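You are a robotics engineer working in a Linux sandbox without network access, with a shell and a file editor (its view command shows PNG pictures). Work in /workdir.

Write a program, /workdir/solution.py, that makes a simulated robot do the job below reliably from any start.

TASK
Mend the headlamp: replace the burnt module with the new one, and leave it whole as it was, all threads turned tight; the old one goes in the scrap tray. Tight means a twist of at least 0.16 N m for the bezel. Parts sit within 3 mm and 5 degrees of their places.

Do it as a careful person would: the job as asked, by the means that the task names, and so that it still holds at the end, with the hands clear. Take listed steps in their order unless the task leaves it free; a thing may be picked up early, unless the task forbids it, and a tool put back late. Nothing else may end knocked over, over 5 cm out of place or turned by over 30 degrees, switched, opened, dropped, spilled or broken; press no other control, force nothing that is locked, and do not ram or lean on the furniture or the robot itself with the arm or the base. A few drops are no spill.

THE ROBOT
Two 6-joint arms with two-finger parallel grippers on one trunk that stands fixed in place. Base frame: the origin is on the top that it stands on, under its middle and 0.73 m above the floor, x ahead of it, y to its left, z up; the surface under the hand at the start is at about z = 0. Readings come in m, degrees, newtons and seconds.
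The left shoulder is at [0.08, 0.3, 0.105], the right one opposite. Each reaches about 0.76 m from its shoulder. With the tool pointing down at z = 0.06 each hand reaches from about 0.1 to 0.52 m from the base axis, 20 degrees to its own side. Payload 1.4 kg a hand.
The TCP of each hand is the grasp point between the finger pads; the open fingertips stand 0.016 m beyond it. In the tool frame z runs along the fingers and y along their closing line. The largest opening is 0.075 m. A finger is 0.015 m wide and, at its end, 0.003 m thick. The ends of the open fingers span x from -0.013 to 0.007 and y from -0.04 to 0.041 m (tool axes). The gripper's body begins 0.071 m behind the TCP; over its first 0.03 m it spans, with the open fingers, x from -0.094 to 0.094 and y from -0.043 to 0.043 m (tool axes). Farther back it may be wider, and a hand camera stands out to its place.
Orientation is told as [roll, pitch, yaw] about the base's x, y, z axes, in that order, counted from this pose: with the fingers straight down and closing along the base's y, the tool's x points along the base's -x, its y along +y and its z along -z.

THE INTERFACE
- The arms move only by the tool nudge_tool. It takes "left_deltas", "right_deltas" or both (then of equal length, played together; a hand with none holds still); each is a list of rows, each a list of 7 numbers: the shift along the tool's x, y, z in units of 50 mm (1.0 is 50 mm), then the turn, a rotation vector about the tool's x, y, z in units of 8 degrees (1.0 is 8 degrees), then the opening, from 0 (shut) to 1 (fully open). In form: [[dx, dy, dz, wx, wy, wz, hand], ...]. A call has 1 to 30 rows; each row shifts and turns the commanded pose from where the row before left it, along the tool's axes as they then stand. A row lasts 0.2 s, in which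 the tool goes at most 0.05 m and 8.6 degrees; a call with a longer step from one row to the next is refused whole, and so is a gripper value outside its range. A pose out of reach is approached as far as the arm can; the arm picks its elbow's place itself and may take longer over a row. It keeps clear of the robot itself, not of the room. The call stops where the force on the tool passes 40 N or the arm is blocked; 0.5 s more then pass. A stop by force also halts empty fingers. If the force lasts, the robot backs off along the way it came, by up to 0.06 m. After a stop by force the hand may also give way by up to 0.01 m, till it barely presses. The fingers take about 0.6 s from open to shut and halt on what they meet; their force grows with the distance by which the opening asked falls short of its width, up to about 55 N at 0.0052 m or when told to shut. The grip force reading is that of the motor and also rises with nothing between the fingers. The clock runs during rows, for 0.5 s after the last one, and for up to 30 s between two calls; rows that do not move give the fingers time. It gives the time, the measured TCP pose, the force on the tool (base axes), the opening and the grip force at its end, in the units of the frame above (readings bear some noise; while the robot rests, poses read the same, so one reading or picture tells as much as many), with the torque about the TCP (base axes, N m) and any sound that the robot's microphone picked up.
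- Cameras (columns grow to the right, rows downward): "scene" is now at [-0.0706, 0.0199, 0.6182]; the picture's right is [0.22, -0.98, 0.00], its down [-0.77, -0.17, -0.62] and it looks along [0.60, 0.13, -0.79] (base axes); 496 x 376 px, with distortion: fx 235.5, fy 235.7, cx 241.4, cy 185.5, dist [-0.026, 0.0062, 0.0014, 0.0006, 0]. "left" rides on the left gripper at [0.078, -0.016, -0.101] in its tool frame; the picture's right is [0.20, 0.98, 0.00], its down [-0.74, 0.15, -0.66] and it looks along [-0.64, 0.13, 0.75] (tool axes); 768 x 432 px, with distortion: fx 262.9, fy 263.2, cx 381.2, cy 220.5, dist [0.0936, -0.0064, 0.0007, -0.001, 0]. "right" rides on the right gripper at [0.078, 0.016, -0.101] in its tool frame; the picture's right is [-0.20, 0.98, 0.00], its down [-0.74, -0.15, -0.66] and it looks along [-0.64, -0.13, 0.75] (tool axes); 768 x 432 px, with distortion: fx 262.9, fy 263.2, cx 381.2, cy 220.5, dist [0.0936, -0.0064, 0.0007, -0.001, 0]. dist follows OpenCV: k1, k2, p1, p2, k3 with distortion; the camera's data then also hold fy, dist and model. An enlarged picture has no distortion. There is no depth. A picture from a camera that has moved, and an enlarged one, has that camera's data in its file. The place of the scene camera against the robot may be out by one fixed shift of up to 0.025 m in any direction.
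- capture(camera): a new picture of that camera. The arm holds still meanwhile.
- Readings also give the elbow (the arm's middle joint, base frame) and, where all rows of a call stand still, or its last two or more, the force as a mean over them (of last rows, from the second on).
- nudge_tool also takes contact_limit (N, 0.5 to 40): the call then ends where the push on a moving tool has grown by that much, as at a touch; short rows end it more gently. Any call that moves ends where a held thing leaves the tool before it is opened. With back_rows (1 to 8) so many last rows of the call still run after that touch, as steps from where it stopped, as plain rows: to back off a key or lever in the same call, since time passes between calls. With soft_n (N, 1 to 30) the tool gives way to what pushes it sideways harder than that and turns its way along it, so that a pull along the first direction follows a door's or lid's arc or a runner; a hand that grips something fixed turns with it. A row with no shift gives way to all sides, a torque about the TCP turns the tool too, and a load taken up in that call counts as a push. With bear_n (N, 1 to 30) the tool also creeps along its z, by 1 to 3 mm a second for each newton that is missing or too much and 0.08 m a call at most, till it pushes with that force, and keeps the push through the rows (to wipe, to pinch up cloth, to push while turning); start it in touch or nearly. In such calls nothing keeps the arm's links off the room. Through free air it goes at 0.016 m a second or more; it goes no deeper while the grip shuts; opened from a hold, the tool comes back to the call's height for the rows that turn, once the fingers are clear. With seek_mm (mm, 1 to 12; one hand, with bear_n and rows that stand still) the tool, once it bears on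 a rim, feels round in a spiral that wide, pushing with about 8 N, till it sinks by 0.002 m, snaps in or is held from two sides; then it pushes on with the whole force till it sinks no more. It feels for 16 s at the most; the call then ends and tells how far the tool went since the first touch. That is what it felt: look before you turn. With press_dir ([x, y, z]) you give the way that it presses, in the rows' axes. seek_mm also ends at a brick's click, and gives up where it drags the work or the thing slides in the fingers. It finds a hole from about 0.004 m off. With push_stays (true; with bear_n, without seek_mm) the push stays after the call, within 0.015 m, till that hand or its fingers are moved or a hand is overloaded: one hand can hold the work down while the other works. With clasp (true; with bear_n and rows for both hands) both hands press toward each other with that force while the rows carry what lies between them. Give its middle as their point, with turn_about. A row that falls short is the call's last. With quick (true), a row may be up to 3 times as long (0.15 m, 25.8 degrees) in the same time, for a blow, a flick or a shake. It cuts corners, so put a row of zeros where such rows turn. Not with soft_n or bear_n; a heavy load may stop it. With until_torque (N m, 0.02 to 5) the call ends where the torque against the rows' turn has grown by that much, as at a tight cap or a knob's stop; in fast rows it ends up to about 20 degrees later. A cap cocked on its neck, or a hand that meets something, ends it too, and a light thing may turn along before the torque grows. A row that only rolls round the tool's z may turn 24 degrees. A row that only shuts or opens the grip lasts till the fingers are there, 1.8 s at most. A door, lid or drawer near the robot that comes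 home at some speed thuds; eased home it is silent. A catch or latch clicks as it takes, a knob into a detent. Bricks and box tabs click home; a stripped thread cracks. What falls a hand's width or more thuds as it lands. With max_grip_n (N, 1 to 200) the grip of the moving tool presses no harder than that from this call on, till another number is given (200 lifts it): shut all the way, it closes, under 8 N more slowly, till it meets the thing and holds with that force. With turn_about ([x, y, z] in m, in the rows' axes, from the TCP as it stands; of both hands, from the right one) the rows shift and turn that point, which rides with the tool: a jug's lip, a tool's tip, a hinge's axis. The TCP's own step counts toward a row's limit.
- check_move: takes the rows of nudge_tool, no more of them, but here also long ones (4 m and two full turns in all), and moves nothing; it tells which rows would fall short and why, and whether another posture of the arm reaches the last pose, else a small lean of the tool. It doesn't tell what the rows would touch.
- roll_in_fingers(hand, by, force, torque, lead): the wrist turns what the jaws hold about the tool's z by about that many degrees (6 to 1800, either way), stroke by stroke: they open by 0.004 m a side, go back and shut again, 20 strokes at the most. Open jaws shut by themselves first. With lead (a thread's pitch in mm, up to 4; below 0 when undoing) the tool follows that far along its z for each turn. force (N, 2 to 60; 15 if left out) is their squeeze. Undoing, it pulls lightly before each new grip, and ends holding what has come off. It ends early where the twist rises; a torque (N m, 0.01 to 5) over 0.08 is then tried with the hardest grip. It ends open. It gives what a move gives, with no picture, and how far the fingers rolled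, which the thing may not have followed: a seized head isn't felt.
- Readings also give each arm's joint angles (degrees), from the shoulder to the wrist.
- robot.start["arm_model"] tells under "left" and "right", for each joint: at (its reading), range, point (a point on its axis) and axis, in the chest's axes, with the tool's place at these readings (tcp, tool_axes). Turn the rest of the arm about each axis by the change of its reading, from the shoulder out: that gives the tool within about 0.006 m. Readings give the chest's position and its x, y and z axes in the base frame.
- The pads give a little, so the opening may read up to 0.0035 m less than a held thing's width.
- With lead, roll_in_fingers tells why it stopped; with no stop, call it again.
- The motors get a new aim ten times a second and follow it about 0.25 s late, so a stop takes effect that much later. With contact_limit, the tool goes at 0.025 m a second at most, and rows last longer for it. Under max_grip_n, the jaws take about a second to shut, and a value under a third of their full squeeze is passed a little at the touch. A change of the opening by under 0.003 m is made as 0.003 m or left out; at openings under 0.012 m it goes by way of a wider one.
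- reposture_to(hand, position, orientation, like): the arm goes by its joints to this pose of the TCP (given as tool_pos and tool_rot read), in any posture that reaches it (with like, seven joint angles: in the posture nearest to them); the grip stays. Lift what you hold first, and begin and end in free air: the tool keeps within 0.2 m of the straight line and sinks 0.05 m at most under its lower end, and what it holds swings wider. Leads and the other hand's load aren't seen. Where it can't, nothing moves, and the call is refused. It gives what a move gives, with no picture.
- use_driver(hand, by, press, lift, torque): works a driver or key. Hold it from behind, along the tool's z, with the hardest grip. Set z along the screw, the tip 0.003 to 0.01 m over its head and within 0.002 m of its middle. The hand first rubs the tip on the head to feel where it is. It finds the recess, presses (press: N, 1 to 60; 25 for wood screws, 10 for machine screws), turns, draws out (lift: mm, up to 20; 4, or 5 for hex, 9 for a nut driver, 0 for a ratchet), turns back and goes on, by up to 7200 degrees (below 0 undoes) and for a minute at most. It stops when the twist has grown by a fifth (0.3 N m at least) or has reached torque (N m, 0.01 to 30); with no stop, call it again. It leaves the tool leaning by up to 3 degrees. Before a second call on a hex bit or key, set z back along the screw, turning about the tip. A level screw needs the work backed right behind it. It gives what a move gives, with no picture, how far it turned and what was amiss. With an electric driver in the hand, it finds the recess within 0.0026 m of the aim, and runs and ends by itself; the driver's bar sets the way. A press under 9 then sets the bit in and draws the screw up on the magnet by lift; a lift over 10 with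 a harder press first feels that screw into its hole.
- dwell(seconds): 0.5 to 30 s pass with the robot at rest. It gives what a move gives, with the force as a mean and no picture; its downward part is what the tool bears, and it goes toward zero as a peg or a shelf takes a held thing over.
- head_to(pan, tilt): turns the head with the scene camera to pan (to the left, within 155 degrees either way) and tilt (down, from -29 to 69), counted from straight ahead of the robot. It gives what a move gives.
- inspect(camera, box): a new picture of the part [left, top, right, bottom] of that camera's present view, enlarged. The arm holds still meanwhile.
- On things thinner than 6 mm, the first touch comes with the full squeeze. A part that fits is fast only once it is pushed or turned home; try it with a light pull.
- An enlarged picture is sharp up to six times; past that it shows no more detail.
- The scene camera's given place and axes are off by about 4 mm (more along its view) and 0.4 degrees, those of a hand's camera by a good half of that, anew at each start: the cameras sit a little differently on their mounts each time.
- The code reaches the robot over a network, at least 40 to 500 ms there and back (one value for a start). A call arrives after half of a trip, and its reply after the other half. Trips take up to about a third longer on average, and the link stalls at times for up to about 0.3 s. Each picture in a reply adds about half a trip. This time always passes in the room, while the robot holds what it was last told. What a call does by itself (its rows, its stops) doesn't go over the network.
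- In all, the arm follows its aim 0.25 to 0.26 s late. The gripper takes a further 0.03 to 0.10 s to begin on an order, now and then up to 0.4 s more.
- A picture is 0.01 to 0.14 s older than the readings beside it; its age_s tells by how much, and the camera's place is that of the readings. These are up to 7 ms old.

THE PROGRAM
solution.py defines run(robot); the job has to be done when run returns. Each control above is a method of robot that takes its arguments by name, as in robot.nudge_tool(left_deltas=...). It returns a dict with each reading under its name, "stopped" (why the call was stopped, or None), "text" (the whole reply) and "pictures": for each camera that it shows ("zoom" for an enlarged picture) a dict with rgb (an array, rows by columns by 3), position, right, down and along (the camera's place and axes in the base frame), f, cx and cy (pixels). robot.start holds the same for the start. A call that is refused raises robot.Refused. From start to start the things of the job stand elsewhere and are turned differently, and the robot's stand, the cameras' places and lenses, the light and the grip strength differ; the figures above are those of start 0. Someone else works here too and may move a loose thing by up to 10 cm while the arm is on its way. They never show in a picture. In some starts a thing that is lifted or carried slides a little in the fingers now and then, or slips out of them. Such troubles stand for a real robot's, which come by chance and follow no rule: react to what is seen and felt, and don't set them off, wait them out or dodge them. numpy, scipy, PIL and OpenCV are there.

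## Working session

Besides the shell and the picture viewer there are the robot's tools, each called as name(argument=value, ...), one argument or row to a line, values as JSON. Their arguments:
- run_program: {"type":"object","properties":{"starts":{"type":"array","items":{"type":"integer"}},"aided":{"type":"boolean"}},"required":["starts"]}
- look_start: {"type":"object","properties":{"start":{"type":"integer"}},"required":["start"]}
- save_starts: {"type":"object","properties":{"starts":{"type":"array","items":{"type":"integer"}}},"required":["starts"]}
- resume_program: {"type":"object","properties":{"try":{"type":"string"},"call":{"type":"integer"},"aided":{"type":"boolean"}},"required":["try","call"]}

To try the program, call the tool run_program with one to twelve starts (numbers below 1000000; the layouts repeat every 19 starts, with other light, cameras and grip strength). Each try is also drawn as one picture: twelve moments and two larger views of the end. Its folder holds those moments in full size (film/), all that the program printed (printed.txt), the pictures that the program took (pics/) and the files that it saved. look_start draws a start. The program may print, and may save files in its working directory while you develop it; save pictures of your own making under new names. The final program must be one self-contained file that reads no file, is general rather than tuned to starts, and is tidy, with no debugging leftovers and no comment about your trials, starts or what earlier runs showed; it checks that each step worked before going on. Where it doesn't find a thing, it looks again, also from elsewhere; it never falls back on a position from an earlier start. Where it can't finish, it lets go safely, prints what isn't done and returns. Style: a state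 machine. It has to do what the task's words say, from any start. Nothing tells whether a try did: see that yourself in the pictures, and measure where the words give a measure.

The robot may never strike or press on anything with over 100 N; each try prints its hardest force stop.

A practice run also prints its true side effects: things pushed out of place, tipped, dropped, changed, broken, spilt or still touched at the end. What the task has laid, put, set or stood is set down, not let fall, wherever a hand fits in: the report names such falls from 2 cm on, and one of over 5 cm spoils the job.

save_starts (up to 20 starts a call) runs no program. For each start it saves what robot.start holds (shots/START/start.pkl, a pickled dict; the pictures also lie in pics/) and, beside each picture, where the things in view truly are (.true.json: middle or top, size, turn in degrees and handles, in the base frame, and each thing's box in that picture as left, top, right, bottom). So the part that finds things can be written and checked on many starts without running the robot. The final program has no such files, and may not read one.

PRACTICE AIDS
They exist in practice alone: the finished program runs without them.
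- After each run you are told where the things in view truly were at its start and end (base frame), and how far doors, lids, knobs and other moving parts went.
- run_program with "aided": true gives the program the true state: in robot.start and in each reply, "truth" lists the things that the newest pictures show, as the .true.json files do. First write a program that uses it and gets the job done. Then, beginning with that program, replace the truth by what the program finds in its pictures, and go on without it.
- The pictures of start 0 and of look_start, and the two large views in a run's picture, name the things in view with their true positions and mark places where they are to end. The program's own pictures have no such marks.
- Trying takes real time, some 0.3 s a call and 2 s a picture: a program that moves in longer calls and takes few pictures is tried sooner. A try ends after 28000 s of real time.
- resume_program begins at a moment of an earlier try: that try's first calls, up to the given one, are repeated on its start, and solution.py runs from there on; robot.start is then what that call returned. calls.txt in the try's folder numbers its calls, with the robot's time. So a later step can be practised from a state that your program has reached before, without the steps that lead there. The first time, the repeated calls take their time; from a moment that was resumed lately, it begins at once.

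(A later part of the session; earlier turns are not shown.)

```bash
cd /workdir && ls && wc -l src/*.py
```

```text
__pycache__
an1.py
bfit.py
build.py
bundle.py
col.py
dev.py
ds.py
ds6.pkl
ed.py
exp.py
fing.py
fing2.py
fing3.py
fing4.py
fingers.pkl
green.py
kin.py
lamp.py
lamp_033.py
looks.pkl
lst.py
mont.py
pics
rep.py
replay1.py
runs
scene.pkl
sh.sh
shots
shw.py
solution.py
src
src_v1
src_v2
src_v3
start0
stub.py
t_arm.py
t_b.py
t_b2.py
t_bn.py
t_bz.py
t_cal.py
t_col.py
t_col2.py
t_face.py
t_ft.py
t_lean.py
t_nf.py
t_nm.py
t_om.py
t_op.py
t_op2.py
t_part.py
t_pipe.py
t_plan.py
t_reach.py
t_rep.py
t_rep2.py
t_rim.py
t_sh.py
t_share.py
t_slide.py
t_slide2.py
t_slip.py
t_snap.py
t_st.py
t_top.py
t_top2.py
t_top3.py
t_var.py
tl.sh
vf.py
x2.py
xlib.py
   45 src/00_head.py
  117 src/10_geometry.py
  165 src/20_view.py
  110 src/30_calib.py
  248 src/40_parts.py
  196 src/50_arm.py
  660 src/60_job.py
 1541 total
```

```bash
cd /workdir && cat src/00_head.py src/10_geometry.py src/20_view.py src/30_calib.py
```

```text
"""Mends a headlamp: the burnt module comes out and goes in the scrap tray, the new one goes in.

The bezel is unscrewed and stood aside, then the reflector with its lens; the modules are changed; all goes back
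in the reverse order and the bezel is screwed up to its stop. A state machine (Job) takes these steps, checks each
by sight or by the grip, and after a mishap frees the hands and goes on from what it then sees.

All places are in a world frame at the middle of the green board, on the bench's top. The board's rim shows each
camera where it truly is, and the round parts are measured by drawing their outlines onto the edges in a picture.
Lengths are in metres unless said otherwise.
"""
import itertools
from collections import Counter, namedtuple
from contextlib import suppress
from enum import Enum, auto
from functools import cached_property

import cv2
import numpy as np
from scipy.optimize import lsq_linear
from scipy.spatial.transform import Rotation

EDGE_FLOOR = 0.035
BOARD_HALF = np.array([0.1605, 0.2405])
BOARD_TOP = 0.012
BODY_TOP = 0.043
NECK_TOP = 0.05
NECK_BORE = 0.0136
STRAP_TOP = 0.03
TRAY_FLOOR = 0.016
TRAY_RIM = 0.032
TRAY_SIDES = np.array([0.07, 0.09])
TONE_DOUBT = np.array([0.3, 0.12, 0.15])
ANY, BRIGHTER, DARKER, REDDER = np.array([[0, 0, 0], [1, 0, 0], [-1, 0, 0], [0, 1, 0]])
OPEN_WIDTH = 0.075
PADS = np.array([0.002, 0.0, 0.012])

# Outlines of the right hand's fingers as its camera sees them, in tool axes with the jaws shut:
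# inner root, inner knee, both corners of the tip, outer knee, shoulder. The left hand is the mirror image.
FINGERS = 1e-3 * np.array([
    [[-28.59, 1.65, -22.35], [-0.98, 3.23, 7.0], [5.53, 1.23, 11.63],
     [8.13, -0.83, 12.81], [7.78, -5.96, -14.21], [5.63, -22.85, -47.76]],
    [[-42.54, 0.95, -37.97], [-5.23, -1.75, 0.31], [6.96, -1.06, 10.66],
     [7.78, 1.64, 12.92], [8.34, 6.42, -15.46], [8.45, 23.71, -57.22]]])


# ---------------------------------------------------------------- geometry

UP = np.array([0.0, 0.0, 1.0])
FINGERS_DOWN = np.diag([-1.0, 1.0, -1.0])
STRAIGHTEST_ELBOW = np.radians(30)


def turn(vector):
    """Rotation matrix of a rotation vector."""
    return cv2.Rodrigues(np.asarray(vector, float))[0]


def turn_vector(matrix):
    return Rotation.from_matrix(matrix).as_rotvec()


def frame(axes=np.eye(3), origin=(0, 0, 0)):
    result = np.eye(4)
    result[:3, :3], result[:3, 3] = axes, origin
    return result


def nudge_frame(six):
    """Frame for three small turns and three shifts."""
    return frame(turn(six[:3]), six[3:6])


def apply(pose, points):
    return np.asarray(points) @ pose[:3, :3].T + pose[:3, 3]


def unit(vectors):
    vectors = np.asarray(vectors, float)
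    return vectors / (np.linalg.norm(vectors, axis=-1, keepdims=True) + 1e-12)


def square_up(axes):
    left, _, right = np.linalg.svd(axes)
    return left @ right


def distance(a, b):
    """Distance in plan view."""
    return float(np.hypot(a[0] - b[0], a[1] - b[1]))


def at_height(point, z):
    return np.array([point[0], point[1], z])


class Chain:
    """Kinematics of one arm in the base frame; angles in radians."""

    def __init__(self, start, side):
        model = start["arm_model"][side]
        self.joints = joints = [i for i, axis in enumerate(model["axis"]) if np.any(axis)]
        chest = frame(square_up(np.transpose(start["chest axes"])), start["chest position"])
        self.home = np.radians(model["at"])[joints]
        self.limits = np.radians(model["range"])[joints]
        self.limits[2, 0] = STRAIGHTEST_ELBOW
        self.points = apply(chest, np.array(model["point"])[joints])
        self.axes = unit(np.array(model["axis"])[joints]) @ chest[:3, :3].T
        self.tool = chest @ frame(square_up(np.transpose(model["tool_axes"])), model["tcp"])

    def walk(self, angles):
        pose, points, axes = np.eye(4), [], []
        for point, axis, angle in zip(self.points, self.axes, angles - self.home):
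            points.append(apply(pose, point))
            axes.append(pose[:3, :3] @ axis)
            spin = turn(axis * angle)
            pose = pose @ frame(spin, point - spin @ point)
        return pose @ self.tool, np.array(points), np.array(axes)

    def forward(self, angles):
        return self.walk(angles)[0]

    def inverse(self, goal, angles, low=-np.inf, high=np.inf):
        """Joint angles near the given ones that reach the goal; at the bounds the tool leans to get near it."""
        angles = np.clip(angles, low, high)
        for _ in range(25):
            pose, points, axes = self.walk(angles)
            miss = np.r_[goal[:3, 3] - pose[:3, 3], 0.05 * turn_vector(goal[:3, :3] @ pose[:3, :3].T)]
            slope = np.vstack([np.cross(axes, pose[:3, 3] - points).T, 0.05 * axes.T])
            room = np.clip([low - angles, high - angles], -0.3, 0.3)
            step = lsq_linear(slope, miss, room, method="bvls").x
            angles = angles + step
            if np.abs(step).max() < 1e-4:
                break
        return angles


def robust_fit(misses, start, mean, information, scale, rounds=3):
    """Gauss-Newton fit of pixel misses with a Gaussian prior; misses far over scale count little.

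    Returns the parameters, their information matrix and the misses left.
    """
    values = np.array(start, float)
    for _ in range(rounds):
        miss = misses(values)
        slope = np.stack([(misses(values + 1e-6 * e) - miss) / 1e-6 for e in np.eye(len(values))], 1)
        weight = 1 / (2 * scale * (1 + (miss / scale) ** 2)) ** 2
        total = information + (slope.T * weight) @ slope
        values -= np.linalg.solve(total, slope.T @ (weight * miss) + information @ (values - mean))
    return values, total, misses(values)


def grid(*ranges):
    """All points of a grid, given (half width, step) for each axis."""
    axes = [np.arange(-half, half + step / 2, step) for half, step in ranges]
    return np.stack(np.meshgrid(*axes), -1).reshape(-1, len(ranges))


def spread(*sigmas):
    """Information matrix of independent errors."""
    return np.diag(1 / np.hstack(sigmas).astype(float) ** 2)


# ---------------------------------------------------------------- pictures

class View:
    """A picture with its lens and its pose (camera to world)."""

    def __init__(self, picture):
        self.rgb = np.asarray(picture["rgb"], np.float32)
        self.height, self.width = self.rgb.shape[:2]
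        self.focal = np.array([picture["f"], picture.get("fy", picture["f"])])
        self.centre = np.array([picture["cx"], picture["cy"]])
        self.lens = np.array(picture.get("dist", np.zeros(5)), float)
        axes = np.stack([picture["right"], picture["down"], picture["along"]], 1)
        self.told = frame(square_up(axes), picture["position"])
        self.pose = self.told
        self.hidden = np.zeros((self.height, self.width), np.uint8)

    def local(self, points, pose=None):
        pose = self.pose if pose is None else pose
        return (np.asarray(points) - pose[:3, 3]) @ pose[:3, :3]

    def project(self, points, pose=None):
        local = self.local(points, pose)
        flat = np.clip(local[..., :2] / np.maximum(local[..., 2:], 1e-3), -2.5, 2.5)
        x, y = flat[..., 0], flat[..., 1]
        k1, k2, p1, p2, k3 = self.lens
        r2 = np.minimum(x * x + y * y, 6.0)
        gain = 1 + r2 * (k1 + r2 * (k2 + r2 * k3))
        bent = np.stack([x * gain + 2 * p1 * x * y + p2 * (r2 + 2 * x * x),
                         y * gain + 2 * p2 * x * y + p1 * (r2 + 2 * y * y)], -1)
        return bent * self.focal + self.centre

    def rays(self, pixels):
        """Directions of pixels in the camera's own axes."""
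        flat = (np.reshape(pixels, (-1, 1, 2)) - self.centre) / self.focal
        flat = cv2.undistortPointsIter(flat, np.eye(3), self.lens, None, None, (cv2.TERM_CRITERIA_COUNT, 20, 0))
        return np.c_[flat[:, 0], np.ones(len(flat))]

    def on_plane(self, rays, z, pose=None):
        pose = self.pose if pose is None else pose
        rays = rays @ pose[:3, :3].T
        return pose[:3, 3] + rays * (z - pose[2, 3]) / np.minimum(rays[:, 2:], -1e-3)

    def pixels_per_metre(self, point):
        return self.focal[0] / max(self.local(point)[2], 0.02)

    def shows(self, pixels, margin=3):
        """Which pixels lie in the picture and are not known to be covered."""
        x, y = np.moveaxis(np.round(pixels).astype(int), -1, 0)
        inside = (x >= margin) & (x < self.width - margin) & (y >= margin) & (y < self.height - margin)
        return inside & (self.hidden[np.clip(y, 0, self.height - 1), np.clip(x, 0, self.width - 1)] == 0)

    def hide(self, points, margin):
        """Marks the convex outline of the points, grown by a margin in metres, as covered."""
        hull = cv2.convexHull(np.round(self.project(points)).astype(np.int32))
        grow = int(np.ceil(2 * margin * self.pixels_per_metre(np.mean(points, 0))))
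        cv2.fillConvexPoly(self.hidden, hull, 1)
        cv2.polylines(self.hidden, [hull], True, 1, max(1, grow))

    def box_round(self, points):
        """A box of the picture's own proportions round the points, for an enlarged picture."""
        pixels, size = self.project(points), np.array([self.width, self.height])
        half = size / 2 * np.clip(np.max((np.ptp(pixels, axis=0) + 12) / size), 1 / 6, 1)
        middle = np.clip((pixels.min(0) + pixels.max(0)) / 2, half, size - half)
        return np.r_[middle - half, middle + half].round().astype(int).tolist()

    @staticmethod
    def sample(image, pixels):
        flat = np.asarray(pixels, np.float32).reshape(-1, pixels.shape[-2], 2)
        parts = [cv2.remap(image, flat[i:i + 30000], None, cv2.INTER_LINEAR, borderMode=cv2.BORDER_REPLICATE)
                 for i in range(0, len(flat), 30000)]
        return np.concatenate(parts).reshape(*pixels.shape[:-1], -1)

    @cached_property
    def tones(self):
        """Log brightness, redness and yellowness: edges in them outlast shadows."""
        red, green, blue = np.log(cv2.GaussianBlur(self.rgb, (0, 0), 0.8) + 20).transpose(2, 0, 1)
        return np.dstack([(red + 2 * green + blue) / 4, 1.5 * (red - green), green - blue])

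    @cached_property
    def slopes(self):
        blurred = cv2.GaussianBlur(self.tones, (0, 0), 1.0)
        return [cv2.Sobel(blurred, cv2.CV_32F, dx, 1 - dx, scale=0.5) for dx in (1, 0)]

    @cached_property
    def board(self):
        """Mask of the green board."""
        green = cv2.GaussianBlur(self.tones[..., 2] - self.tones[..., 1], (0, 0), 1.5)
        mask = (green > np.percentile(green, 98) - 0.09).astype(np.uint8)
        _, labels, stats, _ = cv2.connectedComponentsWithStats(cv2.morphologyEx(mask, cv2.MORPH_OPEN, np.ones((3, 3))))
        large = stats[:, cv2.CC_STAT_AREA] > 0.002 * mask.size
        large[0] = False
        return large[labels]

    @cached_property
    def board_tones(self):
        return np.median(self.tones[self.board] if self.board.any() else self.tones.reshape(-1, 3), 0)

    @cached_property
    def rim(self):
        """Rays through the board's rim, and rays one pixel farther out."""
        mask = self.board.astype(np.uint8)
        contours = cv2.findContours(mask, cv2.RETR_EXTERNAL, cv2.CHAIN_APPROX_NONE)[0]
        if not contours:
            return np.zeros((2, 0, 3))
        pixels = np.vstack([contour[::3, 0] for contour in contours]).astype(float)
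        flat = (self.rays(pixels)[:, :2] * self.focal).astype(np.float32)
        hull = cv2.convexHull(flat)
        outermost = np.array([cv2.pointPolygonTest(hull, point, True) < 3.5 for point in flat.tolist()])
        pixels = pixels[outermost & self.shows(pixels, 6)]
        if len(pixels) < 10:
            return np.zeros((2, 0, 3))
        soft = cv2.GaussianBlur(mask.astype(np.float32), (0, 0), 3)
        slope = np.dstack([cv2.Sobel(soft, cv2.CV_32F, dx, 1 - dx) for dx in (1, 0)])
        normals = -unit(self.sample(slope, pixels))
        green = cv2.GaussianBlur(self.rgb @ np.float32([-0.015, 0.025, -0.01]), (0, 0), 0.8)
        pixels, clear = self.edges(pixels, normals, 3, DARKER, green)
        return np.array([self.rays(pixels), self.rays(pixels + normals)])[:, clear]

    def rim_misses(self, pose):
        """How many pixels each rim point lies outside the board as seen from the pose."""
        here, beyond = (np.max(np.abs(self.on_plane(rays, BOARD_TOP, pose)[:, :2]) - BOARD_HALF, 1)
                        for rays in self.rim)
        return here / np.maximum(np.abs(beyond - here), 0.7 * (pose[2, 3] - BOARD_TOP) / self.focal[0])

    def normals(self, points, ways, pose=None):
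        """Pixels of outline points and the picture's normals there, from (tangent, outward) pairs in space."""
        pixels = self.project(points, pose)
        along = unit(self.project(points + 1e-4 * ways[..., 0, :], pose) - pixels)
        normals = along[..., ::-1] * [1, -1]
        side = np.sum((self.project(points + 1e-4 * ways[..., 1, :], pose) - pixels) * normals, -1, keepdims=True)
        return pixels, np.where(side < 0, -normals, normals)

    def support(self, pixels, normals, outside):
        """How well candidate outlines (candidates x points x 2) lie on edges, from 0 to 1."""
        dx, dy = (self.sample(slope, pixels) for slope in self.slopes)
        across = dx * normals[..., :1] + dy * normals[..., 1:]
        along = dx * normals[..., 1:] - dy * normals[..., :1]
        strength = np.maximum(np.linalg.norm(across, axis=-1) - np.linalg.norm(along, axis=-1), 0)
        shown = self.shows(pixels)
        merit = shown * (np.sum(across * outside, -1) >= 0) * strength / (strength + 2 * EDGE_FLOOR)
        return merit.sum(-1) / np.maximum(shown.sum(-1), 0.5 * shown.shape[-1])

    def edges(self, pixels, normals, reach, outside, image=None):
        """Finds the edge across each normal; outside tells how the tones change across it.

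        Returns the edge pixels and which of them are clear.
        """
        image = self.tones if image is None else image
        steps = np.arange(-reach - 1.5, reach + 1.6, 0.5)
        lines = pixels[:, None] + normals[:, None] * steps[:, None]
        beside = normals[:, None, ::-1] * [1, -1]
        profile = sum(self.sample(image, lines + k * beside) for k in (-1.5, 0, 1.5)) / 3
        change = profile[:, 4:] - profile[:, :-4]
        strength = np.linalg.norm(change, axis=2)
        steps = steps[3:-3]
        before, here, after = strength[:, :-2], strength[:, 1:-1], strength[:, 2:]
        peak = (here >= before) & (here > after) & (np.sum(change[:, 1:-1] * outside[..., None, :], 2) >= 0)
        merit = peak * np.sqrt(here) * np.exp(-0.5 * (steps / (0.7 * reach)) ** 2)
        rows, best = np.arange(len(pixels)), merit.argmax(1)
        a, b, c = before[rows, best], here[rows, best], after[rows, best]
        offset = steps[best] + 0.25 * np.clip((a - c) / (a - 2 * b + c - 1e-9), -1, 1)
        clear = peak[rows, best] & (b > EDGE_FLOOR) & self.shows(pixels)
        return pixels + normals * offset[:, None], clear


# ---------------------------------------------------------------- where the cameras and hands truly are

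def settle_on_rim(view, pose_of, mean, information):
    """Fits the parameters behind a camera's pose to the board's rim; None if the rim does not bear it out."""
    if view.rim.shape[1] < 25:
        return None
    values = mean
    for scale in (40, 15, 5, 1.5, 0.5):
        values, total, miss = robust_fit(lambda x: view.rim_misses(pose_of(x)), values, mean,
                                         information * 0.5 / scale, scale)
    if np.mean(np.abs(miss) < 1) < 0.5 or (values - mean) @ information @ (values - mean) > 60:
        return None
    return values, total


def find_board(view):
    """Places the scene camera in the world, whose frame is the board's; returns the base's pose or None."""
    if view.rim.shape[1] < 25:
        return None
    rim = view.on_plane(view.rim[0], BOARD_TOP, view.told)[:, :2]
    middle, sides, angle = cv2.minAreaRect(rim.astype(np.float32))
    if np.abs(np.sort(sides) / BOARD_HALF / 2 - 1).max() > 0.2:
        return None
    yaw = np.radians((angle + (90 if sides[0] > sides[1] else 0) + 90) % 180 - 90)
    base = np.linalg.inv(frame(turn(yaw * UP), at_height(middle, 0)))
    fit = settle_on_rim(view, lambda x: base @ view.told @ nudge_frame(x), np.zeros(6), spread([0.02] * 3, [0.02] * 3))
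    if fit is None:
        return None
    view.pose = base @ view.told @ nudge_frame(fit[0])
    return base


def finger_corners(side, width):
    corners = FINGERS + np.array([[[0, -width / 2, 0]], [[0, width / 2, 0]]])
    return corners * [1, 1 if side == "right" else -1, 1]


def find_mount(view, side, nominal):
    """The hand camera's pose in tool axes, from the outline of the open fingers; None if they are unclear."""
    points, ways = [], []
    for corners in finger_corners(side, OPEN_WIDTH):
        away = np.array([0, np.sign(corners[0, 1]), 0])
        for a, b, count, outward in zip(corners, corners[1:], (10, 3, 1, 6, 12), (-away, -away, [1, 0, 1], away, away)):
            points += [a + (b - a) * (0.08 + 0.84 * (i + 0.5) / count) for i in range(count)]
            ways += [[unit(b - a), outward]] * count
    points, ways = np.array(points), np.array(ways)
    shifts = grid((0.005, 0.001), (0.005, 0.001), (0.009, 0.001))
    pixels = view.project(points - (shifts @ nominal[:3, :3].T)[:, None], nominal)
    support = view.support(pixels, view.normals(points, ways, nominal)[1], BRIGHTER)
    values = np.r_[0, 0, 0, shifts[support.argmax()]]
    for reach in (3, 2):
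        pixels, normals = view.normals(points, ways, nominal @ nudge_frame(values))
        found, clear = view.edges(pixels, normals, reach, BRIGHTER)
        values, _, miss = robust_fit(
            lambda x: np.sum((view.project(points, nominal @ nudge_frame(x)) - found) * normals, 1)[clear],
            values, np.zeros(6), spread([0.003] * 3, 0.0015, 0.0015, 0.003), reach / 5)
    return nominal @ nudge_frame(values) if np.sum(np.abs(miss) < 0.6) > 0.6 * len(points) else None


class Calibration:
    """Maps an arm's read joint angles to its tool's true pose, learning from each sight of the board.

    Parameters: lasting joint offsets, the joints' play at the moment, and the base's pose.
    """

    PLAY = np.radians([0.17, 0.08, 0.08, 0.08, 0.08, 0.1])
    DRIFT = np.radians(0.04)

    def __init__(self, chain, base):
        self.chain, self.base = chain, base
        self.values, self.last_angles = np.zeros(18), chain.home
        self.covariance = np.linalg.inv(spread(np.radians([2, 2, 2, 3, 3, 3]), self.PLAY,
                                               0.002, 0.002, 0.015, 0.02, 0.02, 0.002))

    def tool(self, angles, values=None):
        values = self.values if values is None else values
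        return self.base @ nudge_frame(values[12:]) @ self.chain.forward(angles + values[:6] + values[6:12])

    def bounds(self):
        """Lowest and highest read angles at which both the reading and the joint itself keep off the stops."""
        low, high = self.chain.limits.T
        return low + 0.015 - np.minimum(self.values[:6], 0), high - 0.015 - np.maximum(self.values[:6], 0)

    def angles(self, goal, seed):
        """Read joint angles that put the tool at the goal, or as near as it gets."""
        offsets = self.values[:6] + self.values[6:12]
        goal = np.linalg.inv(self.base @ nudge_frame(self.values[12:])) @ goal
        return self.chain.inverse(goal, seed + offsets, *(self.bounds() + offsets)) - offsets

    def learn(self, view, angles, mount):
        mean, covariance = self.values.copy(), self.covariance.copy()
        mean[6:12] = covariance[6:12] = covariance[:, 6:12] = 0
        drift = self.DRIFT + 0.004 * np.linalg.norm((angles - self.last_angles)[:5])
        covariance += np.diag(np.r_[[drift] * 6, self.PLAY, np.zeros(6)] ** 2)
        fit = settle_on_rim(view, lambda x: self.tool(angles, x) @ mount, mean, np.linalg.inv(covariance))
        if fit is not None:
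            self.values, self.covariance, self.last_angles = fit[0], np.linalg.inv(fit[1]), angles
        return fit is not None

    def learn_height(self, angles, point, z, doubt):
        """Takes in that a point, given in tool axes, truly lies at the height z."""
        def height(values):
            return apply(self.tool(angles, values), point)[2]

        slope = np.array([(height(self.values + 1e-6 * e) - height(self.values)) / 1e-6 for e in np.eye(18)])
        gain = self.covariance @ slope / (slope @ self.covariance @ slope + doubt ** 2)
        self.values = self.values + gain * (z - height(self.values))
        self.covariance = self.covariance - np.outer(gain, slope @ self.covariance)
```

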